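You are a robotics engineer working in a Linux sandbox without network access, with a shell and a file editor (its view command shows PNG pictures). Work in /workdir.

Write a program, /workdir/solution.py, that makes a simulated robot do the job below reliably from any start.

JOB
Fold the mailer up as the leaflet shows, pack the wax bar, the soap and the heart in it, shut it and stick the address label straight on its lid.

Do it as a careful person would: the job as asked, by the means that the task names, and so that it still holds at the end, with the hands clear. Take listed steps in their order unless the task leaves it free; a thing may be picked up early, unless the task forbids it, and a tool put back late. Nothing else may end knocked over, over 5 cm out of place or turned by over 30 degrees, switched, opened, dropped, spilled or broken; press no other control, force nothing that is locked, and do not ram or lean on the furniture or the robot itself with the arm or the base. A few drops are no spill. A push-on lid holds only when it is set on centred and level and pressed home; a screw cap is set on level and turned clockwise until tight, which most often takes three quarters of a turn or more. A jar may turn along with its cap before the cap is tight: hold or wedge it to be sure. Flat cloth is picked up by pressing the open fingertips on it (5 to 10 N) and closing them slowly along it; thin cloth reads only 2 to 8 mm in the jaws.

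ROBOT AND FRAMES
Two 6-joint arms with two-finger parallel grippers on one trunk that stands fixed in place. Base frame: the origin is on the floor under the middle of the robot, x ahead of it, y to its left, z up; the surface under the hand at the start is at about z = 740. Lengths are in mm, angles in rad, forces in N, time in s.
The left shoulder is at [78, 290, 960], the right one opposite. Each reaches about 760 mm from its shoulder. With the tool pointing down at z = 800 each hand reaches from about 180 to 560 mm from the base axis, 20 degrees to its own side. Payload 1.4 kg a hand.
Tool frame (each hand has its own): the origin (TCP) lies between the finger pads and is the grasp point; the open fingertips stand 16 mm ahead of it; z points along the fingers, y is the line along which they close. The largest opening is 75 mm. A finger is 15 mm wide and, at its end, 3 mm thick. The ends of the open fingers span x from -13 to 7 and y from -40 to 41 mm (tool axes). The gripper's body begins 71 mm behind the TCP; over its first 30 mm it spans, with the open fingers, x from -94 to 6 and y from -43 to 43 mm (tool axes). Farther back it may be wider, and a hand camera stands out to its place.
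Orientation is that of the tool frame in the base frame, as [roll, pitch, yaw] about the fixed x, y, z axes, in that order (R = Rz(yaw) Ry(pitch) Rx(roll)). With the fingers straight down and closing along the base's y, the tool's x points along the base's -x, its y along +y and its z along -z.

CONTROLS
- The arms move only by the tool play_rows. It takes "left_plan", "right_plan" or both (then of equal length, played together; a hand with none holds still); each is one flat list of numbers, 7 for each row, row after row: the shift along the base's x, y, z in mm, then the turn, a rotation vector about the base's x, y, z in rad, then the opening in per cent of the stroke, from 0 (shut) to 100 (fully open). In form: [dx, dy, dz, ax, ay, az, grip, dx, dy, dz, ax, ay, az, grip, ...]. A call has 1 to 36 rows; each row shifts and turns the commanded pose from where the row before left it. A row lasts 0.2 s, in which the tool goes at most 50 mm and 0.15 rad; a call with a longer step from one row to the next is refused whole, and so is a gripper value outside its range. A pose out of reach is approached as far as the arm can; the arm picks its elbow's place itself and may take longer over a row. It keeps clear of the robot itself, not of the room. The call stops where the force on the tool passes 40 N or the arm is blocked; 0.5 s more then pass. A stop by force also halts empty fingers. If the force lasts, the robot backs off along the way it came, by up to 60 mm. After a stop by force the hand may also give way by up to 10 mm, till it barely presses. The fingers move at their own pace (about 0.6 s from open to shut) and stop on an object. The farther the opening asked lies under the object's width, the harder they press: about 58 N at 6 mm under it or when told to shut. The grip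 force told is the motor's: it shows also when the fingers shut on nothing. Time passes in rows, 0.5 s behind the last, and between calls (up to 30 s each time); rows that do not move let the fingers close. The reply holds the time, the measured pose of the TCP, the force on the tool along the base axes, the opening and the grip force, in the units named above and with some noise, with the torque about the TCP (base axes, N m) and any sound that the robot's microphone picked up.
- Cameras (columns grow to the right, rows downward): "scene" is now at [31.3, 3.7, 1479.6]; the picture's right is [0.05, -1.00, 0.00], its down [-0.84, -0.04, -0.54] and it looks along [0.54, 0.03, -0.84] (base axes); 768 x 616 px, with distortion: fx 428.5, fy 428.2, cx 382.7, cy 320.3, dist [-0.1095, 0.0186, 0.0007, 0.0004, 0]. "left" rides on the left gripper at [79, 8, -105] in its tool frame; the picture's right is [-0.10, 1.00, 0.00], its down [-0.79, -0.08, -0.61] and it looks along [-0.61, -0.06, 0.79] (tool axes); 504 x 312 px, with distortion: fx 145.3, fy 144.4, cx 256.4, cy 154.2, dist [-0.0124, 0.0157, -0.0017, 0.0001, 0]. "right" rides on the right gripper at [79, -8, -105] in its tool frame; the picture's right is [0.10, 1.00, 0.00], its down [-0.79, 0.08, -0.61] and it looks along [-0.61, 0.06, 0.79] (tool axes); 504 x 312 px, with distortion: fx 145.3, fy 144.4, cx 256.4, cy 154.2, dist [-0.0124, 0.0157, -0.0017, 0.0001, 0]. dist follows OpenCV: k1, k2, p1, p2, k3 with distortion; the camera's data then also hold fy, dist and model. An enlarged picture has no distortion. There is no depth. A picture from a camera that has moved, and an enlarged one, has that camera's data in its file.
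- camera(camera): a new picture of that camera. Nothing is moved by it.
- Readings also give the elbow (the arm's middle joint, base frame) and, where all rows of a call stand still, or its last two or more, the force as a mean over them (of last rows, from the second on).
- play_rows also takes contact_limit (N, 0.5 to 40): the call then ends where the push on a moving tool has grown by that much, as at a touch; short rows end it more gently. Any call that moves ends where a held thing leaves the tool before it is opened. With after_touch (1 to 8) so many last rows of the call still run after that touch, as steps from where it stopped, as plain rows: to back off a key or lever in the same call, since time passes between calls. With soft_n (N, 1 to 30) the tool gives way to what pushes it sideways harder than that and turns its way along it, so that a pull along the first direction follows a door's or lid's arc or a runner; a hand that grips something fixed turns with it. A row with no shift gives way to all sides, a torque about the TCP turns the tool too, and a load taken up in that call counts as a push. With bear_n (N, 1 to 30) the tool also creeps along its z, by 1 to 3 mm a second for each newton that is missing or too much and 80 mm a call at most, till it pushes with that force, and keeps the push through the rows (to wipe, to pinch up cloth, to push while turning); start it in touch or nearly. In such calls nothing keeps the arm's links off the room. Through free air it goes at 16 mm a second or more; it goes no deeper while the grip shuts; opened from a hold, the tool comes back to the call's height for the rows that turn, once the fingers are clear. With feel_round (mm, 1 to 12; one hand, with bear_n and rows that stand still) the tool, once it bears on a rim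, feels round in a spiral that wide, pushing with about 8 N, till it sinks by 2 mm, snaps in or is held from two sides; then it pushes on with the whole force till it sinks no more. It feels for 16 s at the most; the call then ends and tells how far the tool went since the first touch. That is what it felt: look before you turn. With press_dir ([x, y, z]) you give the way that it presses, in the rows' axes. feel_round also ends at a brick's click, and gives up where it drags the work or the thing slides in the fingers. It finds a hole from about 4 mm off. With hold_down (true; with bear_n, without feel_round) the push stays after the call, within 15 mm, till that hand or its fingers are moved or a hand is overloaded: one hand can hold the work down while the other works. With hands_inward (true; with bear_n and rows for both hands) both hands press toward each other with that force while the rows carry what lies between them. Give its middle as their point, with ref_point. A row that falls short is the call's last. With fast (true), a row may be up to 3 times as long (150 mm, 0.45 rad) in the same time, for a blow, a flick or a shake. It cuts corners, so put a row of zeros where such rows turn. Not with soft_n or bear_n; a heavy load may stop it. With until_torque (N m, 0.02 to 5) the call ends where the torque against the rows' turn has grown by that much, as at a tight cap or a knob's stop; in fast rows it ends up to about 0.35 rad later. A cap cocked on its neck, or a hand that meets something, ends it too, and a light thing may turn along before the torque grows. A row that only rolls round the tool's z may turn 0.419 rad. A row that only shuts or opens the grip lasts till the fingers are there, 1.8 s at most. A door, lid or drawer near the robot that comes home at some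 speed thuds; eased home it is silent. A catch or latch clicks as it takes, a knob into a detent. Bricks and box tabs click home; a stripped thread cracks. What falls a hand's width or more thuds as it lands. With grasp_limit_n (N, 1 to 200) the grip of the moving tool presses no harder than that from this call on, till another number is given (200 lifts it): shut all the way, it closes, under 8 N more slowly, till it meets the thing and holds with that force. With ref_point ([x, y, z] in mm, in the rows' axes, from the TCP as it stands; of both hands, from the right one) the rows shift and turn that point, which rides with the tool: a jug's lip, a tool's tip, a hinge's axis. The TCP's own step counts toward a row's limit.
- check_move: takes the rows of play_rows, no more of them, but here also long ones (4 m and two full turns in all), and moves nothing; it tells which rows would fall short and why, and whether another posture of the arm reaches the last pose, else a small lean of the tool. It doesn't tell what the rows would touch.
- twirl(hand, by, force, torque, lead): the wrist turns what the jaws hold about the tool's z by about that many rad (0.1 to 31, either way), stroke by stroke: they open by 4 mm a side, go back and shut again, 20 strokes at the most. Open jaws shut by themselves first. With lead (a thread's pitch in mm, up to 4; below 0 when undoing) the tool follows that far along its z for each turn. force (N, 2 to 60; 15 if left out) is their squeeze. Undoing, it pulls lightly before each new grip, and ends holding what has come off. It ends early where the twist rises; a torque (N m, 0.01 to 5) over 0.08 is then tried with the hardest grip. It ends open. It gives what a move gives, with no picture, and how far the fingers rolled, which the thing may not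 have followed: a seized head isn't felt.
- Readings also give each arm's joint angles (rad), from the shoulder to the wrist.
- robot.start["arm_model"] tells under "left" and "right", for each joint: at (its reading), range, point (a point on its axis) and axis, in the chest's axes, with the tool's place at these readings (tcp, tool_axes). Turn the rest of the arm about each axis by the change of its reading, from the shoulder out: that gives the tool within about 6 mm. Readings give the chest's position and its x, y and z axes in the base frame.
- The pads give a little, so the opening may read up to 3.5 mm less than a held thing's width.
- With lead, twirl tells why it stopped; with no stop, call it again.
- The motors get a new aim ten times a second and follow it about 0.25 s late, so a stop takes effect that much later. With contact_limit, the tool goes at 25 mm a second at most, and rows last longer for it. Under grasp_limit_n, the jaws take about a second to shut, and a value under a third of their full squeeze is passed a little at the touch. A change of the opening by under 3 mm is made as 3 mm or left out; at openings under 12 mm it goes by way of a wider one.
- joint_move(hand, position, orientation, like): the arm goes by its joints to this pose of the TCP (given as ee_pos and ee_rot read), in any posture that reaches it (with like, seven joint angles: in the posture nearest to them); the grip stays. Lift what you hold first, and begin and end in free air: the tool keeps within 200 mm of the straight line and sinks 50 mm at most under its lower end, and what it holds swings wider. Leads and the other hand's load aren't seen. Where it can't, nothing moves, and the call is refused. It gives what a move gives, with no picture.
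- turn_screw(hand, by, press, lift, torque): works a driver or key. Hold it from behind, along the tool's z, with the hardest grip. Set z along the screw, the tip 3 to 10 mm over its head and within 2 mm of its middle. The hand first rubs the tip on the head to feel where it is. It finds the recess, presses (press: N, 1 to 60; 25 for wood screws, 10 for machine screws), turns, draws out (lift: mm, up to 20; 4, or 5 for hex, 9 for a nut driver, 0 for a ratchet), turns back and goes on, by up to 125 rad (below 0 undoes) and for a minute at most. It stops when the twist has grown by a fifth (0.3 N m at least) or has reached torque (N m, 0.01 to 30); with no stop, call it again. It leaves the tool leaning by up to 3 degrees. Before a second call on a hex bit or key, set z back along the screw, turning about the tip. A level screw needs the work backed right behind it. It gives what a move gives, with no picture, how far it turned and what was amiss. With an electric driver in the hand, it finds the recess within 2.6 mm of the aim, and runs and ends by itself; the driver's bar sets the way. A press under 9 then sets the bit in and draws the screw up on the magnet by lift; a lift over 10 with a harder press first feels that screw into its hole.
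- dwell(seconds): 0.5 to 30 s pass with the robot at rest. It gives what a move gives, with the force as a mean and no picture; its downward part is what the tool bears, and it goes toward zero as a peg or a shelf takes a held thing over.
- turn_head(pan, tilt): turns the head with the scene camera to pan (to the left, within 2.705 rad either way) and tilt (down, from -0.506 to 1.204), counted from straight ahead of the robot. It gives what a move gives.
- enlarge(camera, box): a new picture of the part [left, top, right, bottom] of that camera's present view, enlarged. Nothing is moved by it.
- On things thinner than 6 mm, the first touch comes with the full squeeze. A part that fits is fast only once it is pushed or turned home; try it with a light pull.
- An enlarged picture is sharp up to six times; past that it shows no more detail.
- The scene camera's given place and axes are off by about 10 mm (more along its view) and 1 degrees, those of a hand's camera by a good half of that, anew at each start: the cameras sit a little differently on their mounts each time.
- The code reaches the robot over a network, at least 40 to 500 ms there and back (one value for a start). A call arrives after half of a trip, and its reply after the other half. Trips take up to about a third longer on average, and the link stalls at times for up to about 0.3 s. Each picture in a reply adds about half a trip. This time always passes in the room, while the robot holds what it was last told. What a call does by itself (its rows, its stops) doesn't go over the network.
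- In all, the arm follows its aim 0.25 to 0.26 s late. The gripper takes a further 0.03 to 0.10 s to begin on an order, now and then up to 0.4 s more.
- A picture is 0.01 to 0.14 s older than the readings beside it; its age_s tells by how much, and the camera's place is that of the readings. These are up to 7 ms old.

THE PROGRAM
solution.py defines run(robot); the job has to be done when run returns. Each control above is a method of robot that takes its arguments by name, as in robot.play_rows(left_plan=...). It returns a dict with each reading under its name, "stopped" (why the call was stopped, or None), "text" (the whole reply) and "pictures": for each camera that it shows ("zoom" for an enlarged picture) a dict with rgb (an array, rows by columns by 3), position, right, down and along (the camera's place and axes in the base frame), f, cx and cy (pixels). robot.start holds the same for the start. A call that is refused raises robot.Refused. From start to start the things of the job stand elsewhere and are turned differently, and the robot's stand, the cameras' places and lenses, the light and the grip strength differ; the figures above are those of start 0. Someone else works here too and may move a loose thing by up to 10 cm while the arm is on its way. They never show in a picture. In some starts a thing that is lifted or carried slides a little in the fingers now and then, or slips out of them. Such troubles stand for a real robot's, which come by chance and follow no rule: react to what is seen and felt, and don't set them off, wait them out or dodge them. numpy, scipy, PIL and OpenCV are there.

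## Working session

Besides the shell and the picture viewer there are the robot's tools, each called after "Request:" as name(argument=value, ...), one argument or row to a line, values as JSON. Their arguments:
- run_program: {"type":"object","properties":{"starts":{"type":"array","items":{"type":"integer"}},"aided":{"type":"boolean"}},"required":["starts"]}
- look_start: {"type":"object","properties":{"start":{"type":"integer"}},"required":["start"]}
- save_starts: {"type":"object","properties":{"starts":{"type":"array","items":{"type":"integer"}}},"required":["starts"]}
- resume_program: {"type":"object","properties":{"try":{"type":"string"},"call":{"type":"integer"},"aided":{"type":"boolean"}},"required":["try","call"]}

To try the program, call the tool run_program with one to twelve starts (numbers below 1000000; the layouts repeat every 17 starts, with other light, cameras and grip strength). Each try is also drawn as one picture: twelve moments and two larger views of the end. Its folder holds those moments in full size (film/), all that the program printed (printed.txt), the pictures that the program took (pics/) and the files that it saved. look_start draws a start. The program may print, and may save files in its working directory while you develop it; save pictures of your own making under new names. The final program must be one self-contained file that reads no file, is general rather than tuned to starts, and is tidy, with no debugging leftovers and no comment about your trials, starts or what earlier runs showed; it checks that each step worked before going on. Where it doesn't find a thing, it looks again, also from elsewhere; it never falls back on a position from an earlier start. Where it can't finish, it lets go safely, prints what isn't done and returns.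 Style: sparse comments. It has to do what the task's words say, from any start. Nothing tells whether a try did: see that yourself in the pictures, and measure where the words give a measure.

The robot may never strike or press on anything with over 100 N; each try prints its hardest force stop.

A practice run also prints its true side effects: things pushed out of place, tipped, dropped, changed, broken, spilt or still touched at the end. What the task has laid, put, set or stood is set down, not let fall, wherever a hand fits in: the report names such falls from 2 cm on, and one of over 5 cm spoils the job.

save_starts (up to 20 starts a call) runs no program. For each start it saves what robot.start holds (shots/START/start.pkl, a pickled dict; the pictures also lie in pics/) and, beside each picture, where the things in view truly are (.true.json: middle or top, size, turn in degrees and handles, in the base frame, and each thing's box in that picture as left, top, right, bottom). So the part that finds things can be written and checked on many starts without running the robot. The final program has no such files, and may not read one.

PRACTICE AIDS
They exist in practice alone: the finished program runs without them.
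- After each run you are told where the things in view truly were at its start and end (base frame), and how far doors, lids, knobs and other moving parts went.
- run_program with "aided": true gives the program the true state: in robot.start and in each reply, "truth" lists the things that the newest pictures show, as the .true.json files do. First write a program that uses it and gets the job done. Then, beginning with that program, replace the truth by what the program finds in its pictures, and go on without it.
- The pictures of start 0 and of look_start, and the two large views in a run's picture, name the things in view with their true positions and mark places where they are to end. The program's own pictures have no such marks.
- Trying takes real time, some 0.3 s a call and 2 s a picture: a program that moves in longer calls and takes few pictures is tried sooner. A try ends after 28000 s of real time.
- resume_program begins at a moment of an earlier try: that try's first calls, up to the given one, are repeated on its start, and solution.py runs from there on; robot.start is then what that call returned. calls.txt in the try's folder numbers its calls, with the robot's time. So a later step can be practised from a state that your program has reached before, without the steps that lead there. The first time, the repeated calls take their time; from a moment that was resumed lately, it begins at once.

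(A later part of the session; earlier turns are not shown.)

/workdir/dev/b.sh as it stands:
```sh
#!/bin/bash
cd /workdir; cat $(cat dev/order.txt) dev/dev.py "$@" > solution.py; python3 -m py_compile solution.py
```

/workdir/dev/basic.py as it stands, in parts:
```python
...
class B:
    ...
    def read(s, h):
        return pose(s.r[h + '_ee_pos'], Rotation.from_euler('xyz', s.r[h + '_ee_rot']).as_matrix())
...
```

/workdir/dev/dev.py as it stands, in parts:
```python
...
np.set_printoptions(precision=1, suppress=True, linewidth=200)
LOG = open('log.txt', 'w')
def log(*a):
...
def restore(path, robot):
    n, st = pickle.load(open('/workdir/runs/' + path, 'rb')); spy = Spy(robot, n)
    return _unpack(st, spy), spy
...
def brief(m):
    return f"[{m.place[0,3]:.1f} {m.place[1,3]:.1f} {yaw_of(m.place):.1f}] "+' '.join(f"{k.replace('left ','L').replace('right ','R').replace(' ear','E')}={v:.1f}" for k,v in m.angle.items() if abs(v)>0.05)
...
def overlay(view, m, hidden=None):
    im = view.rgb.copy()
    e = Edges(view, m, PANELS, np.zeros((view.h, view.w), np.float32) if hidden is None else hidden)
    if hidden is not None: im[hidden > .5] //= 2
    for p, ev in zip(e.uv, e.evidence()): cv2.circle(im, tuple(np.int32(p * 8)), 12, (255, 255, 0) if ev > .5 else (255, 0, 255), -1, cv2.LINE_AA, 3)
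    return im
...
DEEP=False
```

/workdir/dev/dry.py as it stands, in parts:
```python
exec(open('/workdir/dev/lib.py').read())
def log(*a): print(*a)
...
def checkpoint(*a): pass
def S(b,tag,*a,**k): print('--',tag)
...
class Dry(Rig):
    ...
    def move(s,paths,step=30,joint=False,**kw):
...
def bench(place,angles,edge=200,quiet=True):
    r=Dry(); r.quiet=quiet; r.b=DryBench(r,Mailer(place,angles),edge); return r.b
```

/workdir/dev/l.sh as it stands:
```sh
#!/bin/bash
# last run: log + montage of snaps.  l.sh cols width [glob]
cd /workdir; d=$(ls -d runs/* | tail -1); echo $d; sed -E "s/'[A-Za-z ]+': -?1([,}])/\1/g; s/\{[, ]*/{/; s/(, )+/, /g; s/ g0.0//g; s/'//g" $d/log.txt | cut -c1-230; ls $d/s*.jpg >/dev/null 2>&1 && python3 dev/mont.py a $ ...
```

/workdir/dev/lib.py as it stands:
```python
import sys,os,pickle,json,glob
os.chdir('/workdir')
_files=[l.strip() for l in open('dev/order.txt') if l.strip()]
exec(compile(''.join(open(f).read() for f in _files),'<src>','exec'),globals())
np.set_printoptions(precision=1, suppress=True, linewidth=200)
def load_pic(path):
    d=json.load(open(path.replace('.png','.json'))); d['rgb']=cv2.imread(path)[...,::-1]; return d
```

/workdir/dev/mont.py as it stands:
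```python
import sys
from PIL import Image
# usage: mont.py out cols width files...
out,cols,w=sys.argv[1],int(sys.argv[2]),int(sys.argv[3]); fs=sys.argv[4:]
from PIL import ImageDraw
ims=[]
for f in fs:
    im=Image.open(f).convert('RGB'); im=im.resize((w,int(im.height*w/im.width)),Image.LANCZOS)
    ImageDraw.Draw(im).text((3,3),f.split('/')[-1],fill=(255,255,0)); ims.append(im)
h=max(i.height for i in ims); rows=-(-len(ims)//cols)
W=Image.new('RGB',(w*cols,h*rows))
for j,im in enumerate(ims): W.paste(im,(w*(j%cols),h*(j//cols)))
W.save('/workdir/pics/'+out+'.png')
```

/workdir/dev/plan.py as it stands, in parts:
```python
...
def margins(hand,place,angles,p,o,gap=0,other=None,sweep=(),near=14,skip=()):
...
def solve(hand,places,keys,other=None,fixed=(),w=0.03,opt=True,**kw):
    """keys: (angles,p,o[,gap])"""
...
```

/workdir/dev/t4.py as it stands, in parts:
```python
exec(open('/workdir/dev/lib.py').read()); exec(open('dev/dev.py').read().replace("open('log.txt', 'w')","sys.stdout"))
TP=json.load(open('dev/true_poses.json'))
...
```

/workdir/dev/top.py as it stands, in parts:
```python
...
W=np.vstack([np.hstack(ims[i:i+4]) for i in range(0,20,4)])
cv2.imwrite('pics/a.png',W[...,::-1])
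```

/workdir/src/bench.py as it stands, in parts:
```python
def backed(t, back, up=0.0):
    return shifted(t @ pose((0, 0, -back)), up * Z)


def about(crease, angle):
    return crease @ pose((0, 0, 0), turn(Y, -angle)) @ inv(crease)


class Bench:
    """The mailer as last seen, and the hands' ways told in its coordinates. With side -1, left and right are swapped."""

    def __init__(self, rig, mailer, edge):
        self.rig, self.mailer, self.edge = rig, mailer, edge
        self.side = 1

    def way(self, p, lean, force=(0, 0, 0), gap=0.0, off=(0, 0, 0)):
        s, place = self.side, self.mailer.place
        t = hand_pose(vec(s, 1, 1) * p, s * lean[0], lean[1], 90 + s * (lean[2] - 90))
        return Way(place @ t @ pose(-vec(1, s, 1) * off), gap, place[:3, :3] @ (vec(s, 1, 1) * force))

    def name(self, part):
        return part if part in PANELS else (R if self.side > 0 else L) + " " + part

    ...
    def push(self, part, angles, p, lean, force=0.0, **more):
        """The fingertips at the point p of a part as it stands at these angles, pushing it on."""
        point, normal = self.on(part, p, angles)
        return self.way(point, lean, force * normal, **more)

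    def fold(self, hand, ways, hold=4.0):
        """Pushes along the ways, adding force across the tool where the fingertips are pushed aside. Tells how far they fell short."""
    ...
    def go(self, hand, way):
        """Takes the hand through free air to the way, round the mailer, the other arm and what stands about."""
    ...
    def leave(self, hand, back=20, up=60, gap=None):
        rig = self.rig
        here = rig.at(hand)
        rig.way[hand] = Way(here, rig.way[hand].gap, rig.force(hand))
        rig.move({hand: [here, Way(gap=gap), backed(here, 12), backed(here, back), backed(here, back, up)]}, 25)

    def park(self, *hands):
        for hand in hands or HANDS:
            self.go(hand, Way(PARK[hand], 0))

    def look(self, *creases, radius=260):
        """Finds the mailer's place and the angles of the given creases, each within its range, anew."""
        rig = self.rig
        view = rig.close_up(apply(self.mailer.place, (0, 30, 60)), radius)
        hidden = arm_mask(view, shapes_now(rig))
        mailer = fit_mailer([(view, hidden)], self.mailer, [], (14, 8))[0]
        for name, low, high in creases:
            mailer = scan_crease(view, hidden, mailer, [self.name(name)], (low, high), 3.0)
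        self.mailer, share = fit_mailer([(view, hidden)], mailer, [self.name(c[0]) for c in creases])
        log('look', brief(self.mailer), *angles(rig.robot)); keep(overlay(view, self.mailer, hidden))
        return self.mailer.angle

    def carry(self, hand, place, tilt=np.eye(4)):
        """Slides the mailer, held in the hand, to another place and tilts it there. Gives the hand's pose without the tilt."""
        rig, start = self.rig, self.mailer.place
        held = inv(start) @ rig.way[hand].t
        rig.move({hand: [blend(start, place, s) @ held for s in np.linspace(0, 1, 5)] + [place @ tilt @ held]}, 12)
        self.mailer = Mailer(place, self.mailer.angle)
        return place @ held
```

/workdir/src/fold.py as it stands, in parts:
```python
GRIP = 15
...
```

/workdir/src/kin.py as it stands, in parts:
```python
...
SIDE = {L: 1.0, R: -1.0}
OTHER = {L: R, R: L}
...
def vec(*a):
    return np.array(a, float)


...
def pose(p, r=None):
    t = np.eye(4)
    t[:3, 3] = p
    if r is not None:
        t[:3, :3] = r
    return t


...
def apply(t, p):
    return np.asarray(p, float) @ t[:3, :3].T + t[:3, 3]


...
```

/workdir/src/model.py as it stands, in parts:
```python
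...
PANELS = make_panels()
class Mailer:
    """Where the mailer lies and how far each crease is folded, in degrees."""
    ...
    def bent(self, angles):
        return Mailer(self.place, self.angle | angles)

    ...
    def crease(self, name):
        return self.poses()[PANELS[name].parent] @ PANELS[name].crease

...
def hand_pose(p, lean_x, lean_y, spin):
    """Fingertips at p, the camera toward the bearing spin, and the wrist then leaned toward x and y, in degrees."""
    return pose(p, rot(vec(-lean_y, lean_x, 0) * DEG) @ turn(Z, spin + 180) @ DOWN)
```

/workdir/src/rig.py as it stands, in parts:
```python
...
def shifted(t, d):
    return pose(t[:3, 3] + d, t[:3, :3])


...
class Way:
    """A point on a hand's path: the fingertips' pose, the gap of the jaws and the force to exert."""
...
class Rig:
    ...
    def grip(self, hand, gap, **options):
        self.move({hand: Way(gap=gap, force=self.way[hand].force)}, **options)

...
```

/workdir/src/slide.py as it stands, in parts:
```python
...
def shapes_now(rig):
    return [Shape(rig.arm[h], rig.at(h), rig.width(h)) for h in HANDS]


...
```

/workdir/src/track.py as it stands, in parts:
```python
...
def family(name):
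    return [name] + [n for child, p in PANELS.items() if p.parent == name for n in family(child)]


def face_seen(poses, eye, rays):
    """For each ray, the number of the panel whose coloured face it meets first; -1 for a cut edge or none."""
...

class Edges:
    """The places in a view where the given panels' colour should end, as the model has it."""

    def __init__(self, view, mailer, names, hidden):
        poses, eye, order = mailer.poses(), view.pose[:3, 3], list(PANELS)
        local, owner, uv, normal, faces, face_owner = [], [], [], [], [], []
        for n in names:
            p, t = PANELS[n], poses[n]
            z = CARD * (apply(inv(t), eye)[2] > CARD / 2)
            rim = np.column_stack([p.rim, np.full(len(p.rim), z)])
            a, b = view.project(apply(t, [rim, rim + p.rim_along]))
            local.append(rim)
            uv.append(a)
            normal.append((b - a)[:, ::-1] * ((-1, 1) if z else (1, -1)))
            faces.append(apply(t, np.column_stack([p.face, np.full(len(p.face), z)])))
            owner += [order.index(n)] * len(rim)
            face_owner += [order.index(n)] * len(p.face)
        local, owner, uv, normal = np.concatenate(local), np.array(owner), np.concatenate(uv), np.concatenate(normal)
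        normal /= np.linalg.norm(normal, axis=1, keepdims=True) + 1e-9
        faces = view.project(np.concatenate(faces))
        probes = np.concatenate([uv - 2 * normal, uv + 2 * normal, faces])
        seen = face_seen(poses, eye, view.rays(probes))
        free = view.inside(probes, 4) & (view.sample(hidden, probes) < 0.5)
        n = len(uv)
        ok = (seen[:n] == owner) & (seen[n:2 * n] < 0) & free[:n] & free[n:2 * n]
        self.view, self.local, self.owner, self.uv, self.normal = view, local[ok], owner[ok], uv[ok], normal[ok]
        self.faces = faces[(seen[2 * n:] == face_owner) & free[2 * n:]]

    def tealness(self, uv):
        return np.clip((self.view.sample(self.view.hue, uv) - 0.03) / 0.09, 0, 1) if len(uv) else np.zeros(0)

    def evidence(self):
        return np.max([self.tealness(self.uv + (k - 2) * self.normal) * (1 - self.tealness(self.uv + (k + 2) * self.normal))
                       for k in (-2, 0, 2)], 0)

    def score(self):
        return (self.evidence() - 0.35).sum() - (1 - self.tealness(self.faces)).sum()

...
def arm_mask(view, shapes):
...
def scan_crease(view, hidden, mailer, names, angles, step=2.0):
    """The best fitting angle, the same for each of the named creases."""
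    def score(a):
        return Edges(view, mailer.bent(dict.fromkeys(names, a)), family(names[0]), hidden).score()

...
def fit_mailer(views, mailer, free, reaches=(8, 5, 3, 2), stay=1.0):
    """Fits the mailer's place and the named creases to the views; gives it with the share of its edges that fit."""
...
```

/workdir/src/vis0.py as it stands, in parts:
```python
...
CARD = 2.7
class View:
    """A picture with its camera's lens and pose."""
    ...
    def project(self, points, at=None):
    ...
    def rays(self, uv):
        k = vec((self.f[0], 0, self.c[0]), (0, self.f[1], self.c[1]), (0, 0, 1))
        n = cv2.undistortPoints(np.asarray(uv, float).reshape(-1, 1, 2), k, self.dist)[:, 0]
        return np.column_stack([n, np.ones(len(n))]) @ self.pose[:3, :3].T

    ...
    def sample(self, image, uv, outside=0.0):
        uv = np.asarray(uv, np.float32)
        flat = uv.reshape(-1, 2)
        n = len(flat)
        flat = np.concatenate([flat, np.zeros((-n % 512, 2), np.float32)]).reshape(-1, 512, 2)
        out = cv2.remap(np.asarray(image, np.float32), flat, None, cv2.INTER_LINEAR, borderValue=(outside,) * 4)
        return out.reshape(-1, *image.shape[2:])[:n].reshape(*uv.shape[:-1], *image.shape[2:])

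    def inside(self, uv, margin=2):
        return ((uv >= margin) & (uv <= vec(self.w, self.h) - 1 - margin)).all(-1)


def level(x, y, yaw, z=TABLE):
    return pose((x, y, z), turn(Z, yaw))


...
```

View /workdir/runs/044_start4/s02.jpg

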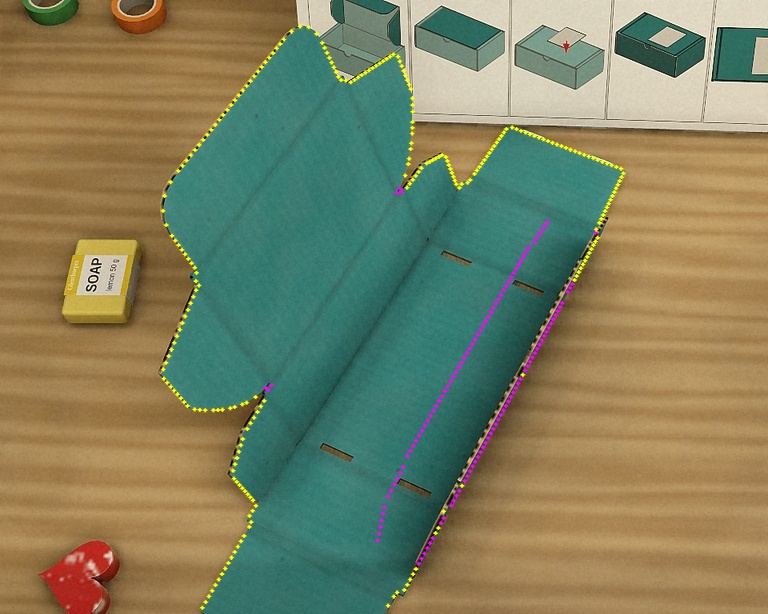

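View /workdir/start0/pics/000_scene.png

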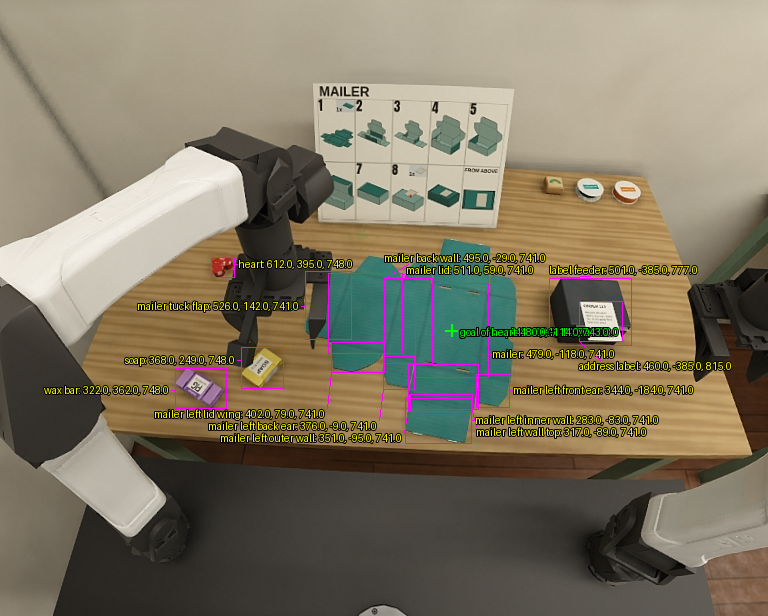

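```bash
cd /workdir; ls runs/044_start4/pics | tail -8; tail -5 runs/044_start4/log.txt | cut -c1-250; python3 - <<'E'
import re
s=open('src/track.py').read()
a=s.index('class Edges:'); b=s.index('    def tealness')
new='''class Edges:
    """The places in a view where the mailer's colour should end at the given panels' rims, as the model has it."""

    def __init__(self, view, mailer, names, hidden):
        poses, eye, order = mailer.poses(), view.pose[:3, 3], list(PANELS)
        local, owner, uv, normal, faces = [], [], [], [], []
        for n in names:
            p, t = PANELS[n], poses[n]
            for z in (0, CARD):
                rim = np.column_stack([p.rim, np.full(len(p.rim), z)])
                a, b = view.project(apply(t, [rim, rim + p.rim_along]))
                local.append(rim)
                uv.append(a)
                normal.append((b - a)[:, ::-1] * (1, -1))
                owner += [order.index(n)] * len(rim)
            faces.append(apply(t, np.column_stack([p.face, np.full(len(p.face), CARD / 2)])))
        local, owner, uv, normal = np.concatenate(local), np.array(owner), np.concatenate(uv), np.concatenate(normal)
        normal /= np.linalg.norm(normal, axis=1, keepdims=True) + 1e-9
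        faces = view.project(np.concatenate(faces))
        probes = np.concatenate([uv + k * normal for k in (-2, -0.4, 0.4, 2)] + [faces])
        teal = face_seen(poses, eye, view.rays(probes)) >= 0
        free = view.inside(probes, 4) & (view.sample(hidden, probes) < 0.5)
        n = 4 * len(uv)
        a, b, c, d = teal[:n].reshape(4, -1)
        ok = (a == b) & (b != c) & (c == d) & free[:n].reshape(4, -1).all(0)
        normal[c] *= -1
        self.view, self.local, self.owner, self.uv, self.normal = view, local[ok], owner[ok], uv[ok], normal[ok]
        self.faces = faces[teal[n:] & free[n:]]

'''
open('src/track.py','w').write(s[:a]+new+s[b:])
E
cat > dev/t7.py <<'E'
exec(open('/workdir/dev/lib.py').read())
exec(open('/workdir/dev/dev.py').read().replace("open('log.txt', 'w')","sys.stdout"))
import time
class Rb: start={}; Refused=Exception
(b,),r=restore('044_start4/cp_F.pkl',Rb())
f=sorted(glob.glob('runs/044_start4/pics/*zoom*.png'))[-1]; print(f)
v=View(load_pic(f)); v.pose=b.rig.scene.pose
hidden=arm_mask(v,shapes_now(b.rig))
t=time.time()
for a in range(40,130,4): print(a,round(Edges(v,b.mailer.bent({'front':a}),family('front'),hidden).score()),end='; ')
print(time.time()-t)
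m=scan_crease(v,hidden,b.mailer,['front'],(0,120),3.); m,sh=fit_mailer([(v,hidden)],m,['front','back']); print(brief(m),time.time()-t)
cv2.imwrite('pics/a.png',overlay(v,m,hidden)[...,::-1])
E
python3 dev/t7.py
```

```text
147_zoom.json
147_zoom.png
149_zoom.json
149_zoom.png
152_zoom.json
152_zoom.png
158_zoom.json
158_zoom.png
120 over L[-32.    9.    3.3] e[-4.7  0.4  1.3] f[  0.3  -0.2 -23.9] g15.3 R[-41.1 -33.7  26.6] e[-6.1 -6.6 -5.2] f[ 0.3  8.6 -6.3] g0.0
121   snap 1  {'front': 137, 'back': 75, 'L front ear': -4, 'L back ear': -1, 'R front ear': -4} [([434.0, 52.0, 741.0], -26.0, 0)]
go left 11 0.0
look [423.6 49.8 -26.5] front=117.7 back=76.0 lid=-0.4 tuck=-0.4 {'L back ear': -1} [([434.0, 51.0, 741.0], -26.0, 0)]
CHECKPOINT F call 126 t 221.4
runs/044_start4/pics/158_zoom.png
40 -96; 44 -95; 48 -94; 52 -94; 56 -94; 60 -94; 64 -94; 68 -93; 72 -53; 76 -15; 80 26; 84 -73; 88 -49; 92 -52; 96 -56; 100 -59; 104 -55; 108 -55; 112 -53; 116 -55; 120 -55; 124 -51; 128 -45; 0.11921906471252441
[423.5 49.7 -26.5] front=79.2 back=75.9 lid=-0.4 tuck=-0.4 0.6043531894683838
```

```bash
cd /workdir; sed -i 's/(low, high), 3.0)/(low, high))/' src/bench.py; cat > dev/p5.py <<'E'
exec(open('/workdir/dev/plan.py').read())
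B=[level(400,35,-90),level(410,25,-88)]
base={'front':88,'back':78}
hold=(L,hand_pose(vec(-55,-60,35),-15,0,180))
def P(part,a,p,extra={}):
    an=base|extra|{part:a}; return an,apply(Mailer(np.eye(4),an).poses()[part],p)
print('front ear')
solve(R,B,[(*P('right front ear',a,(137,-88,-2)),o) for a,o in ((0,(20,-20,-10)),(40,(30,-15,-20)),(80,(35,-5,-30)),(120,(30,5,-30)),(155,(25,10,-30)))],hold)
print('back ear')
solve(R,B,[(*P('right back ear',a,(139,82,-2),{'right front ear':95}),o) for a,o in ((0,(55,10,-70)),(30,(55,5,-70)),(60,(50,0,-70)),(90,(45,-10,-60)),(120,(35,-15,-45)),(155,(25,-20,-30)))],hold)
E
python3 dev/p5.py
```

```text
front ear
room card table trunk feeder other leaflet
[137 -63  30] (32, -13, -7) [ 43  -3  50  86   1 -22  99] q [ 30  16 142  -7  70 -47]
[129 -35  31] (31, -3, -24) [ 80  -4  59  99  11 -19  99] q [ 25  27 120  15  63 -37]
[105 -19  32] (42, 0, -37) [ 68  -2  36  99  16 -21  99] q [ 21  34 114  13  51 -26]
[ 77 -22  32] (25, 17, -30) [ 37 -13  59  99  63 -10  99] q [ 29  52  78  54  60 -31]
[ 58 -39  31] (25, 22, -33) [ 30  -8  56  99  81 -13  99] q [ 31  55  74  57  57 -28]
back ear
room card table trunk feeder other leaflet
[139  67  23] (53, 0, -69) [45 -2 23 99  0  0 99] q [ 8 55 86 28 37 -9]
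[135  45  28] (54, 4, -70) [43  3 25 99  2  1 99] q [ 8 55 86 34 35 -9]
[120  28  31] (60, -6, -73) [35  0 20 99  5  0 99] q [  9  46 109   0  32   5]
[98 21 33] (49, -13, -61) [ 62 -13  23  99  41 -18  99] q [ 17  37 118  -8  48   1]
[76 25 32] (24, 5, -42) [ 54 -21  63  99  72  -3  99] q [ 28  51  77  45  66 -18]
[56 43 28] (18, -14, -20) [ 99 -12  62  99  94 -16  99] q [ 37  42  94  21  85 -32]
```

```bash
cd /workdir; cat > dev/p5.py <<'E'
exec(open('/workdir/dev/plan.py').read())
B=[level(400,45,-90),level(410,35,-88)]
base={'front':88,'back':78}
hp=vec(-58,-60,38)
for o in ((-35,0,180),(-45,0,180)): print(o,[margins(L,pl,base,hp,o,3,near=30).round() for pl in B])
hold=(L,hand_pose(hp,-40,0,180))
def P(part,a,p,extra={}):
    an=base|extra|{part:a}; return an,apply(Mailer(np.eye(4),an).poses()[part],p)
print('front ear')
solve(R,B,[(*P('right front ear',a,(137,-92,-2)),o) for a,o in ((0,(35,-15,-10)),(40,(40,-15,-10)),(80,(42,-5,-10)),(120,(42,5,-10)),(155,(35,10,-10)))],hold)
print('back ear')
solve(R,B,[(*P('right back ear',a,(141,84,-2),{'right front ear':95}),o) for a,o in ((0,(55,10,-70)),(30,(55,5,-70)),(45,(55,0,-60)),(60,(55,0,-40)),(75,(50,-10,-20)),(90,(45,-10,-10)),(120,(40,-20,-10)),(155,(30,-30,-10)))],hold)
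E
python3 dev/p5.py
```

```text
(-35, 0, 180) [array([ 64.,  -4.,  58., 110., 322.,  81., 314.]), array([ 67.,  -4.,  58., 116., 309.,  81., 307.])]
(-45, 0, 180) [array([ 57.,  -4.,  34., 110., 341.,  81., 312.]), array([ 59.,  -4.,  34., 115., 328.,  81., 306.])]
front ear
room card table trunk feeder other leaflet
[137 -63  34] (35, -18, -6) [33  0 41 80  2  1 99] q [ 32  15 147 -18  71 -46]
[129 -36  35] (41, -25, -13) [32 -1 21 89  0 12 99] q [ 29  20 148 -32  68 -39]
[105 -19  36] (53, -7, -11) [55  0 10 99 19 29 99] q [ 21  29 130 -13  45 -44]
[ 77 -22  36] (46, 5, -10) [60  0 24 99 50 20 99] q [ 26  35 112  13  46 -46]
[ 58 -39  35] (36, 10, -10) [74  1 48 99 76  3 99] q [ 32  38 102  28  54 -44]
back ear
room card table trunk feeder other leaflet
[141  67  25] (55, 10, -70) [21  0 20 99  2 99 90] q [  8  66  65  52  34 -14]
[136  44  30] (55, 5, -70) [41  3 26 99  9 95 99] q [ 9 55 86 33 34 -8]
[130  35  32] (61, 2, -61) [31  1 14 99  7 87 99] q [  9  51  97  19  29 -13]
[121  27  34] (54, -15, -30) [56  0  0 99 10 43 99] q [ 16  34 126 -18  45 -28]
[110  21  35] (55, -12, -22) [54 -1  1 99 17 39 99] q [ 18  34 124 -15  44 -34]
[98 19 35] (54, -8, -9) [54  0  7 99 27 33 99] q [ 20  34 122 -11  44 -46]
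[75 23 34] (43, -20, -10) [71  0 22 99 55  9 99] q [ 30  31 126 -19  65 -40]
[54 42 30] (39, -25, -18) [80  0 20 99 80  0 99] q [ 34  35 121 -20  73 -32]
```

```bash
cd /workdir; cat >> src/fold.py <<'E'


def hold_front(b, x=-58, lean=-40):
    """Pinches the front wall with the hand that doesn't work on this side, and stands the wall up."""
    rig, hand, angle = b.rig, b.holder, b.mailer.angle["front"]
    grab = b.push("front", {}, (x, -96, CARD / 2), (lean, 0, 180), gap=36)
    grab.t = pose(grab.t[:3, 3], about(b.mailer.crease("front"), angle - 90)[:3, :3] @ grab.t[:3, :3])
    b.go(hand, Way(backed(grab.t, 25, 35), 36))
    rig.move({hand: grab}, 12)
    rig.grip(hand, 0, grasp_limit_n=GRIP)
    rig.move({hand: about(b.mailer.crease("front"), 87 - angle) @ grab.t})
    b.mailer.angle["front"] = 87


def fold_ears(b):
    rig, hand = b.rig, b.worker
    ears = {"front ear": ((137, -92, -2), {0: (35, -18, -6), 40: (41, -22, -12), 80: (52, -7, -11), 120: (46, 5, -10), 160: (36, 10, -10)}),
            "back ear": ((140, 85, -2), {0: (55, 10, -70), 30: (55, 5, -70), 45: (59, 0, -58), 60: (55, -13, -32), 90: (54, -8, -9),
                                         120: (43, -20, -10), 160: (39, -25, -18)})}
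    for ear, (p, leans) in ears.items():
        def at(angle, force=0.0):
            return b.push(ear, {ear: angle}, p, curve(angle, leans), force)

        before = at(-22)
        b.go(hand, Way(backed(before.t, 45, 15), 0))
        rig.move({hand: [before, at(0, 1)]}, 12)
        b.fold(hand, [at(a, curve(a, {75: 2.0, 100: 1.2})) for a in (*range(15, 151, 15), 160)]); S(b, ear)
        rig.move({hand: [at(a) for a in (150, 125, 100)] + [shifted(backed(at(85).t, 20), 50 * Z)]}, 14); S(b, 'rest')
        b.mailer.angle[b.name(ear)] = 98
    b.park(hand)
    b.look(("back", 60, 95), ("front ear", 0, 140), ("back ear", 0, 140))
E
python3 - <<'E'
s=open('/workdir/src/bench.py').read()
s=s.replace('''class Bench:''','''def curve(x, table):
    values = np.array(list(table.values()), float)
    return np.apply_along_axis(lambda column: np.interp(x, list(table), column), 0, values)


class Bench:''')
s=s.replace('''        self.side = 1

''','''        self.turn_to(R)

    def turn_to(self, hand):
        self.worker, self.holder, self.side = hand, OTHER[hand], -SIDE[hand]

''')
s=s.replace('''(R if self.side > 0 else L) + " " + part''','''self.worker + " " + part''')
open('/workdir/src/bench.py','w').write(s)
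E
cat > dev/d1.py <<'E'
exec(open('/workdir/dev/dry.py').read())
b=bench(level(424,50,-26),{'back':78,'front':79}); hold_front(b); b.carry(L,level(400,45,-90)); fold_ears(b)
E
python3 dev/d1.py
cat > dev/e18.py <<'E'
def run(robot):
    global DEEP; DEEP=True
    (b,),robot=restore('044_start4/cp_F.pkl',robot); b.turn_to(R); b.mailer.angle['front']=79.5
    hold_front(b); S(b,'held')
    b.carry(L,level(400,45,-90)); b.rig.move({L:Way(force=-8*Z)}); b.look(('front',70,100),('back',60,90))
    checkpoint('B',[b],robot)
    fold_ears(b)
    checkpoint('E1',[b],robot)
E
dev/b.sh dev/e18.py
```

```text
go left 9 0.0
L[-58 -66  38] q[ 55  26 128  -7 116  17]  L trunk -5
L[-58 -66  38] q[ 55  26 128  -7 116  17]  L:front -4
L[-58 -61  38] q[ 51  23 132 -12 108  18]  L:front -8
R[158 -93  83] q[ 32  -4 151  -3  71 -46] J L:front -4
R[133 -80  33] q[ 35  13 150 -19  73 -43]  L:front -4, R:right front ear -4
R[137 -64  34] q[ 32  15 147 -17  71 -46]  L:front -4, R:right front ear -1
R[136 -53  35] q[ 30  16 147 -21  69 -44]  L:front -4, R:right front ear -2
R[133 -43  35] q[ 29  18 146 -25  67 -43]  L:front -4, R:right front ear -2
R[127 -33  36] q[ 27  20 144 -25  63 -41]  L:front -4, R:right front ear -2
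R[119 -26  36] q[ 24  23 138 -19  55 -43]  L:front -4, R:right front ear -3
R[109 -21  36] q[ 22  27 132 -14  48 -44]  L:front -4, R:right front ear -2
R[ 98 -19  37] q[ 23  30 126  -5  46 -45]  L:front -4, R:right front ear -1
R[ 87 -19  36] q[ 25  32 119   4  47 -45]  L:front -4, R:right front ear -2
R[ 77 -23  36] q[ 26  35 112  13  47 -46]  L:front -4, R:right front ear -1
R[ 67 -29  36] q[ 29  36 108  18  50 -45]  L:front -4, R:right front ear -1
R[ 60 -37  36] q[ 31  37 105  23  53 -44]  L:front -4, R:right front ear -1
R[ 56 -43  35] q[ 33  38 103  26  54 -43]  L:front -4
-- front ear
R[ 60 -37  36] q[ 31  37 105  23  53 -44]  L:front -4
R[ 73 -24  36] q[ 27  35 111  15  48 -46]  L:front -4, R:right front ear -1
R[ 91 -19  37] q[ 24  31 121   1  46 -45]  L:front -4, R:right front ear -2
R[117 -21  99] q[ 20  17 126   7  45 -47]  L:front -4
-- rest
go right 13 0.0
R[254  35 243] q[ -7  20  90  61  31 -45] J L:front -4
R[382 128 270] q[-22  31  70  57  31 -33] J L:front -4
R[172  91  63] q[  4  70  48  71  34 -21] J L:front -4
R[135  84  23] q[  8  71  56  56  34 -13]  L:front -4, R:right back ear -3, R feeder -0
R[140  68  26] q[  8  66  65  52  34 -14]  L:front -4, R:right back ear -3
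R[139  56  29] q[  8  60  76  43  34 -11]  L:front -4, R:right back ear -1
R[136  45  31] q[ 9 55 86 34 34 -8]  L:front -4
R[129  35  33] q[ 10  48 100  16  32 -13]  R:right wing -5, L:front -4
R[120  28  35] q[ 15  35 123 -14  43 -27]  R:right wing -10, L:front -4, R table -1, R:right back ear -0
R[110  23  36] q[ 18  34 123 -12  43 -36]  R:right wing -7, L:front -4
R[98 20 36] q[ 20  34 122 -10  44 -46]  L:front -4, R:right back ear -1
R[86 21 36] q[ 25  32 125 -16  54 -43]  L:front -4, R:right back ear -0
R[75 24 35] q[ 30  31 126 -19  65 -40]  L:front -4, R:right back ear -0
R[65 31 34] q[ 32  32 124 -19  68 -37]  L:front -4
R[57 39 32] q[ 33  34 121 -19  71 -34]  L:front -4, R:right front ear -3
R[53 46 31] q[ 33  35 119 -19  73 -32]  L:front -4, R:right front ear -2
-- back ear
R[57 39 32] q[ 33  34 121 -19  71 -34]  L:front -4, R:right front ear -3
R[72 26 35] q[ 31  31 125 -19  66 -39]  L:front -4
R[90 20 36] q[ 23  32 124 -14  51 -44]  L:front -4, R:right back ear -0
R[118  18  98] q[ 17  23 121   4  42 -46]  L:front -4
-- rest
go right 2 0.0
R[147  44 159] q[ 13  15 116  13  44 -44] J L:front -4
R[452 -58 212] q[-27   3 105  60  77 -14] J L:front -4
R[ 495 -160  220] q[-39   1 104  75  90  -4] J L:front -4
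```

```bash
cd /workdir; sed -i 's/45: (59, 0, -58), 60: (55, -13, -32), 90: (54, -8, -9),/60: (60, -6, -68), 75: (57, -16, -45), 90: (54, -12, -15),/' src/fold.py; python3 dev/d1.py | grep -E "wing|table"; dev/b.sh dev/e18.py
```

```text
R[129  35  33] q[10 49 99 16 33 -3]  L:front -4, R:right wing -0
R[120  28  35] q[ 11  45 110  -1  33   3]  L:front -4, R:right wing -4
R[110  23  36] q[ 16  36 125 -24  42 -11]  R:right wing -8, R:right inner -4, L:front -4, R table -4
R[98 20 36] q[ 20  33 125 -17  46 -39]  R:right wing -5, L:front -4, R table -2, R:right inner -2, R:right back ear -0
```

Request:
resume_program(
  try="runs/044_start4",
  call=126,
  aided=true,
)

```text
start 4: the program ran to its end; ended at 309 s after 66 calls; force stops 0; side effects: order box front is still touched; picture: runs/045_start4/film.png
truly, at the start (base frame, mm): mailer middle [386.0, -65.0, 741.0], turned -15.0 degrees; wax bar middle [228.0, 450.0, 748.0], turned -87.0 degrees; mailer inside top [387.0, -61.0, 743.0], turned -15.0 degrees; soap middle [506.0, 306.0, 748.0], turned 0.0 degrees; heart middle [272.0, 283.0, 748.0], turned 176.0 degrees; address label middle [385.0, -379.0, 815.0], turned -63.0 degrees; mailer front wall middle [364.0, -153.0, 741.0], turned to 0.0 degrees (shut 90.0, open 0.0); mailer left lid wing middle [325.0, 137.0, 741.0], turned to 0.0 degrees (shut 90.0, open 0.0); mailer left front ear middle [247.0, -121.0, 741.0], turned to -0.0 degrees (shut 90.0, open 0.0); mailer left outer wall middle [261.0, -33.0, 741.0], turned to -0.0 degrees (shut 90.0, open 0.0); mailer tuck flap middle [453.0, 191.0, 741.0], turned to -0.0 degrees (shut 90.0, open 0.0); mailer left wall top middle [227.0, -24.0, 741.0], turned to 0.0 degrees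 (shut 90.0, open 0.0); mailer lid middle [431.0, 109.0, 741.0], turned to -0.0 degrees (shut 90.0, open 0.0); mailer back wall middle [409.0, 23.0, 741.0], turned to -0.0 degrees (shut 90.0, open 0.0); mailer left inner wall middle [194.0, -15.0, 741.0], turned to 0.0 degrees (shut 90.0, open 0.0); mailer left back ear middle [291.0, 52.0, 741.0], turned to 0.0 degrees (shut 90.0, open 0.0)
truly, at the end (base frame, mm): mailer middle [410.0, 48.0, 741.0], turned -89.0 degrees; wax bar middle [228.0, 450.0, 748.0], turned -87.0 degrees; mailer inside top [414.0, 48.0, 743.0], turned -89.0 degrees; soap middle [506.0, 306.0, 748.0], turned 0.0 degrees; heart middle [272.0, 283.0, 748.0], turned 176.0 degrees; address label middle [385.0, -379.0, 815.0], turned -63.0 degrees; mailer left front ear middle [347.0, 168.0, 772.0], turned to -1.2 degrees (shut 90.0, open 0.0); mailer front wall middle [349.0, 47.0, 773.0], turned to 87.3 degrees (shut 90.0, open 0.0); mailer left outer wall middle [408.0, 178.0, 742.0], turned to 0.1 degrees (shut 90.0, open 0.0); mailer left wall top middle [407.0, 213.0, 742.0], turned to 0.0 degrees (shut 90.0, open 0.0); mailer left back ear middle [480.0, 170.0, 769.0], turned to -1.0 degrees (shut 90.0, open 0.0); mailer left inner wall middle [407.0, 247.0, 742.0], turned to 0.0 degrees (shut 90.0, open 0.0); mailer back wall middle [482.0, 49.0, 770.0], turned to 65.2 degrees (shut 90.0, open 0.0); mailer right front ear middle [377.0, -45.0, 773.0], turned to 95.1 degrees (shut 90.0, open 0.0); mailer left lid wing middle [518.0, 160.0, 852.0], turned to 0.0 degrees (shut 90.0, open 0.0); mailer lid middle [519.0, 50.0, 851.0], turned to 0.4 degrees (shut 90.0, open 0.0)
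truly, parts that move: mailer front wall turns from 90 (shut) to 0 (open) degrees: 0 at the start, 0 to 136.7 on the way, 87.3 at the end; mailer left lid wing turns from 90 (shut) to 0 (open) degrees: 0 at the start, 0 to 0 on the way, 0 at the end; mailer left front ear turns from 90 (shut) to 0 (open) degrees: -0 at the start, -4.1 to 0.4 on the way, -1.2 at the end; mailer left outer wall turns from 90 (shut) to 0 (open) degrees: -0 at the start, -0 to 0.8 on the way, 0.1 at the end; mailer tuck flap turns from 90 (shut) to 0 (open) degrees: -0 at the start, -0 to 0.3 on the way, 0.3 at the end; mailer left wall top turns from 90 (shut) to 0 (open) degrees: 0 at the start, 0 to 0 on the way, 0 at the end; mailer lid turns from 90 (shut) to 0 (open) degrees: -0 at the start, -0 to 0.5 on the way, 0.4 at the end; mailer back wall turns from 90 (shut) to 0 (open) degrees: -0 at the start, -0 to 75 on the way, 65.2 at the end
```

```bash
cd /workdir; dev/l.sh 4 400
```

```text
runs/045_start4
go left 8 0.0
130 held L[-58.6 -60.   37.6] e[-0.6  0.9 -0.7] f[-0.4 -0.1  0.3] g2.9 R[  59.6 -528.5  221.5] e[1.3 0.7 1.5] f[-0.1 -0.1 -1.1]
131   snap 0  {front: 87, back: 75, } [([433.0, 50.0, 742.0], -26.0, 0)]
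look [400.3 45.0 -89.6] front=86.6 back=75.8 lid=-0.4 tuck=-0.4 {front: 87, back: 75, } [([410.0, 47.0, 742.0], -89.0, 0)]
CHECKPOINT B call 134 t 237.6
137 fold [ 0.1 -0.1 -0.1] R[134.6 -50.8  35.8] e[-1.8  2.5  1. ] f[0.4 1.  1.5]
       {R front ear: 17, front: 87, back: 74}
139 fold [ 0.1 -0.1 -0.1] R[131.5 -43.2  35.6] e[-1.5 -0.4  0.3] f[-0.5  1.4  0.5]
       {R front ear: 30, front: 87, back: 74}
141 fold [ 0.1 -0.2 -0.2] R[126.1 -30.   37.1] e[-0.9  3.5  1.2] f[-0.3 -0.   1.3]
       {R front ear: 49, front: 87, back: 74}
143 fold [ 0.1 -0.3 -0.2] R[116.6 -23.5  36.7] e[-2.2  2.6  0.4] f[ 0.6 -0.8  1.9]
       {R front ear: 65, front: 87, back: 74}
145 fold [ 0.2 -0.2 -0.3] R[106.  -21.6  37.2] e[-2.9 -0.5  0.6] f[-0.5 -0.1  0.7]
       {R front ear: 80, front: 87, back: 74}
147 fold [ 0.2 -0.1 -0.2] R[ 96.7 -19.9  36.3] e[-1.5 -1.1 -0.5] f[-0.4 -0.4  0.5]
       {R front ear: 93, front: 87, back: 74}
149 fold [ 0.1 -0.  -0.2] R[ 86.7 -19.9  35.7] e[-0.5 -0.6 -1. ] f[-0.7 -0.2  0.2]
       {R front ear: 108, front: 87, back: 74, }
151 fold [ 0.1  0.  -0.2] R[ 75.1 -23.7  36.2] e[-1.5 -1.  -0.3] f[-0.7 -0.4  0.3]
       {R front ear: 125, front: 87, back: 74, }
153 fold [ 0.1  0.2 -0.1] R[ 66.3 -30.9  35.8] e[-1.  -2.2 -0.4] f[-0.5 -0.5  0.1]
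       {R front ear: 140, front: 87, back: 74, }
155 fold [ 0.1  0.3 -0.1] R[ 59.4 -40.3  35. ] e[-0.6 -3.3 -0.7] f[-0.3 -0.5  0. ]
       {R front ear: 155, front: 87, back: 74, }
157 fold [ 0.   0.3 -0.1] R[ 55.9 -44.6  34.5] e[-0.4 -1.2 -0.8] f[ 0.  -0.8  0.3]
       {R front ear: 162, front: 87, back: 74, }
159 front ear L[-59.6 -60.4  37.2] e[-1.2  0.4 -1.1] f[-0.2 -0.2 -7.5] g2.9 R[ 55.8 -44.5  34.5] e[-0.4 -1.1 -0.9] f[ 0.1 -0.9  0.4]
160   snap 2  {R front ear: 162, front: 87, back: 74, } [([412.0, 49.0, 741.0], -88.0, 0)]
161 rest L[-59.6 -60.4  37.2] e[-1.2  0.4 -1.1] f[-0.2 -0.2 -7.5] g2.9 R[117.  -21.6  97. ] e[-0.4 -0.7 -2.1] f[ 0.7 -0.   1.1]
162   snap 3  {front: 87, R front ear: 95, back: 74} [([412.0, 49.0, 741.0], -88.0, 0)]
go right 9 0.0
165 fold [ 0.   0.3 -0.1] R[135.8  51.4  27.6] e[-3.6 -5.7 -1. ] f[ 0.8 -1.2  1.1]
       {R back ear: 24, front: 88, R front ear: 95, back: 74}
167 fold [ 0.   0.5 -0.1] R[131.2  42.3  29.9] e[-4.4 -4.  -1.5] f[ 1.3 -1.3  1.2]
       {R back ear: 37, front: 88, R front ear: 95, back: 75}
169 fold [ 0.1  0.5 -0.2] R[125.4  34.6  32.8] e[-3.7 -2.1 -1. ] f[ 0.7 -1.1  1.1]
       {R back ear: 49, front: 88, R front ear: 95, back: 75}
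171 fold [ 0.1  0.5 -0.1] R[117.   27.1  34.4] e[-3.3 -1.9 -1.4] f[ 0.  -0.4  1.1]
       {R back ear: 62, front: 88, R front ear: 95, back: 75, }
173 fold [ 0.1  0.4 -0.2] R[107.1  24.2  36.9] e[-2.7  0.3 -0.1] f[-0.2 -0.5  0.9]
       {R back ear: 76, R front ear: 95, front: 87, back: 75, }
175 fold [ 0.2  0.1 -0.3] R[94.9 24.2 39.5] e[-3.3  2.7  1.9] f[-0.2 -0.1  0.8]
       {R back ear: 95, R front ear: 95, front: 87, back: 75, }
177 fold [ 0.1  0.1 -0.1] R[86.  22.1 34.9] e[-0.4 -0.1 -2.6] f[ 0.1 -0.2  1.4]
       {R back ear: 107, R front ear: 95, front: 87, back: 74, }
179 fold [ 0.1  0.  -0.2] R[72.1 28.2 36.5] e[-3.   2.5 -0. ] f[ 1.2 -0.7  1.9]
       {R back ear: 125, R front ear: 95, front: 87, back: 70}
181 fold [ 0.2 -0.1 -0.3] R[63.3 34.4 36. ] e[-1.9  2.3  1. ] f[ 0.3 -0.5  0.8]
       {R back ear: 137, R front ear: 95, front: 87, back: 67}
183 fold [ 0.  -0.1 -0.1] R[57.9 41.  30.3] e[ 0.6  0.4 -2.5] f[ 0.6 -0.6  1.3]
       {R back ear: 149, front: 87, R front ear: 95, back: 66}
185 fold [-0.  -0.2 -0.2] R[53.2 51.2 31.2] e[-0.3  3.9  0.1] f[ 0.4 -0.5  1.3]
       {R back ear: 161, back: 65, front: 87, R front ear: 95, }
187 back ear L[-60.  -60.8  37. ] e[-1.6  0.  -1.3] f[-0.2 -0.3 -7.5] g2.9 R[51.9 51.2 32.1] e[-1.6  3.9  1. ] f[ 0.5 -0.6  1.2]
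188   snap 4  {R back ear: 161, back: 65, front: 87, R front ear: 95, } [([410.0, 48.0, 741.0], -89.0, 0)]
189 rest L[-60.  -60.8  37. ] e[-1.6  0.  -1.3] f[-0.2 -0.3 -7.5] g2.9 R[116.6  18.6  96.9] e[-1.7  0.5 -1.6] f[ 1.9 -1.   1.4]
190   snap 5  {front: 87, R back ear: 94, R front ear: 95, } [([410.0, 48.0, 741.0], -89.0, 0)]
go right 2 0.0
look [399.9 46.3 -89.9] front=86.6 back=66.7 lid=-0.4 tuck=-0.4 RfrontE=95.1 RbackE=92.0 {front: 87, back: 65, R front ear: 95, R back ear: 94} [([410.0, 48.0, 741.0], -89.0, 0)]
CHECKPOINT E1 call 192 t 309.1
```

View /workdir/pics/a.png

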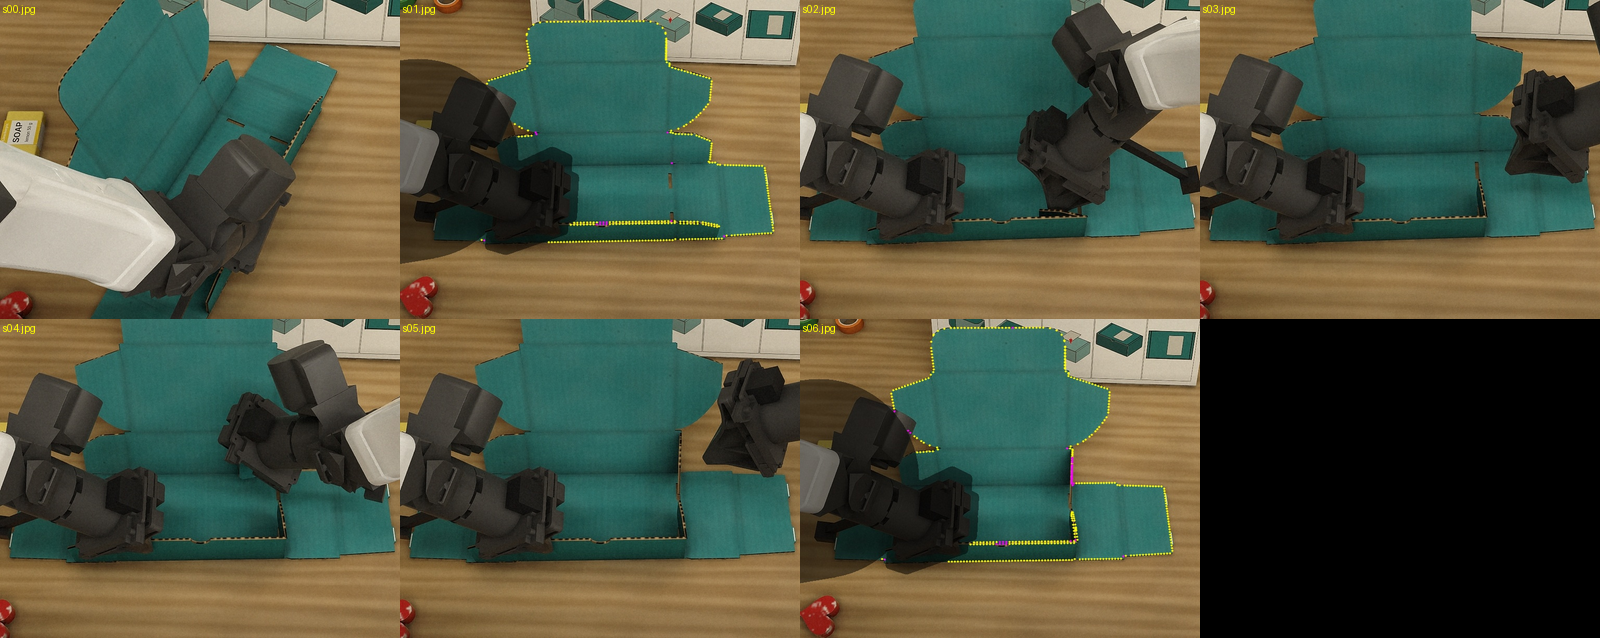

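```bash
cd /workdir; cat >> src/fold.py <<'E'


def roll_side(b):
    """Raises the outer side wall, rolls the inner wall over and squeezes the two together."""
    rig, hand = b.rig, b.worker
    held = rig.way[b.holder].t
    rig.move({b.holder: shifted(held, 26 * Z)}, 10)
    low = (54, 0, -90)
    b.go(hand, b.way((258, -38, 40), low))
    rig.move({hand: [b.way((248, -38, 7), low), b.way((210, -38, 6), low)]}, 12); S(b, 'under', (80, 0, 40))
    rig.move({b.holder: [held, Way(force=-12 * Z)]}, 8); S(b, 'down', (80, 0, 40))

    def at(angle, force=0.0):
        over = max(angle - 90, 0) / 2
        gap = curve(angle, {70: 0, 110: 60, 180: 60, 225: 44, 250: 28})
        lean = curve(angle, {30: 56, 70: 40, 100: 30, 180: 20, 225: 10, 250: 3})
        return b.push("inner", {"outer": min(angle, 90), "top": over, "inner": over}, (208, -35, -1.5), (lean, 0, -90), force,
                      gap=gap, off=(0, gap / 2, 0))

    b.fold(hand, [at(a, curve(a, {70: 1.6, 90: 1.6, 105: 4})) for a in range(15, 106, 15)], 0); S(b, 'up', (80, 0, 40))
    for k in (120, 165, 210):
        b.fold(hand, [at(a, curve(a, {150: 4, 200: 2.5})) for a in range(k, k + 31, 15)], 0); S(b, str(k + 30), (80, 0, 40), 150)
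    checkpoint('over', [b], rig.robot)
    rig.move({hand: b.way((95, -35, 16), (0, 0, -90), gap=20)}, 8); S(b, 'in', (80, 0, 40), 150)
    rig.grip(hand, 0, grasp_limit_n=25); S(b, 'squeezed', (80, 0, 40), 150)
    b.leave(hand, 70, 20, gap=24); S(b, 'off', (80, 0, 40), 150)
E
cat > dev/d1.py <<'E'
exec(open('/workdir/dev/dry.py').read())
b=bench(level(400,110,-90),{'back':75,'front':79,'right front ear':95,'right back ear':95}); hold_front(b,-20); roll_side(b)
E
python3 dev/d1.py
cat > dev/e19.py <<'E'
def run(robot):
    global DEEP; DEEP=True
    (b,),robot=restore('045_start4/cp_E1.pkl',robot); rig=b.rig
    b.carry(L,level(400,105,-90)); b.leave(L,30,40,gap=36); b.look(('front',70,100),('back',55,90))
    def at(a,F=0): return b.push('back',{'back':a,'lid':0},(60,200,-1.5),(40,15,-60),F)
    b.go(R,at(50)); rig.move({R:[at(65),at(80),at(96,1)]},12); robot.dwell(seconds=4); S(b,'pushed')
    rig.move({R:[at(80),at(50)]},12); S(b,'rest'); b.park(R); b.look(('front',70,100),('back',55,90))
    hold_front(b,-20); checkpoint('S0',[b],robot)
    roll_side(b)
    checkpoint('S1',[b],robot)
E
dev/b.sh dev/e19.py
```

```text
L[-20 -66  38] q[ 20  13 146  -5  56 -67]  L:front -4
L[-20 -61  38] q[ 18  18 136   9  53 -68]  L:front -8
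L[-20 -61  64] q[ 18  13 135  15  53 -68]  L:front -3
go right 2 0.0
R[258 -38  40] q[  1  40 116  23  35   1] J R feeder -8
R[248 -38   7] q[  2  46 116  14  36   4]  R feeder -27
R[210 -38   6] q[  9  45 118   4  36  14]  R feeder -18
-- under
L[-20 -61  38] q[ 18  18 136   9  53 -68]  L:front -4
L[-20 -61  38] q[ 18  18 136   9  53 -68]  L:front -4
-- down
R[205 -35  27] q[  9  43 118   6  34  15]  R feeder -10, R:right inner -4, L:front -4
R[195 -35  54] q[ 10  38 119   8  35  18]  R:right inner -5, L:front -4
R[178 -35  77] q[ 15  32 117  14  42  22]  R:right inner -6, L:front -4
R[156 -35  95] q[ 20  29 112  20  49  27]  L:front -4, R:right inner -2
R[132 -35 104] q[ 25  29 107  25  56  31]  L:front -4, R:right inner -1
R[114 -35 103] q[ 29  31 102  30  61  34]  apart -8, L:front -4, R:right inner -2
R[113 -35  98] q[31 32 99 33 65 34]  apart -12, L:front -4, R:right inner -1
-- up
R[106 -35  93] q[32 34 97 34 67 35]  apart -14, L:front -4, R:tuck -1
R[ 96 -35  88] q[34 36 94 35 69 37]  apart -20, L:front -4, R:right wing -2, R:tuck -2, R:lid -2
R[ 89 -35  81] q[35 38 92 36 71 38]  apart -21, L:front -4, R:right wing -3, R:lid -2, R:tuck -1
-- 150
R[ 84 -35  72] q[36 40 90 37 72 39]  apart -22, L:front -4, R:right wing -3, R:lid -3
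R[ 82 -35  62] q[37 42 88 37 74 39]  apart -25, R:right wing -4, L:front -4, R:lid -3
R[ 80 -35  53] q[39 44 85 40 77 40]  apart -27, R:right wing -5, L:front -4, R:lid -3
-- 195
R[ 80 -35  45] q[39 46 82 43 80 40]  apart -28, R:right wing -4, L:front -4, R:lid -4
R[ 83 -35  37] q[40 48 79 45 82 41]  apart -31, R:right wing -5, R:lid -5, L:front -4
R[ 86 -35  31] q[41 51 75 49 86 41]  apart -29, R:right wing -5, R:lid -5, L:front -4
-- 240
R[ 95 -35  16] q[42 55 71 54 90 42]  apart -30, R:right inner -8, R:right wing -6, R:lid -6, L:front -4
-- in
R[ 95 -35  16] q[42 55 71 54 90 42]  apart -30, R:right outer -10, R:right inner -10, R:right top -10, R:right front ear -9
-- squeezed
R[ 95 -35  16] q[42 55 71 54 90 42]  apart -30, R:right outer -10, R:right inner -10, R:right top -10, R:right front ear -9
R[ 95 -35  16] q[42 55 71 54 90 42]  apart -30, R:right inner -6, R:right wing -6, R:lid -5, L:front -4
R[ 95 -35  28] q[42 54 71 55 90 42]  apart -31, R:right wing -5, R:right inner -5, R:lid -5, L:front -4
R[ 95 -35  86] q[42 50 65 65 90 42]  apart -28, L:front -4, R:right wing -3, R:lid -2
R[ 95 -35 106] q[42 49 62 69 90 42]  apart -21, L:front -4, R:right wing -2, R:lid -2, R:tuck -2
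-- off
```

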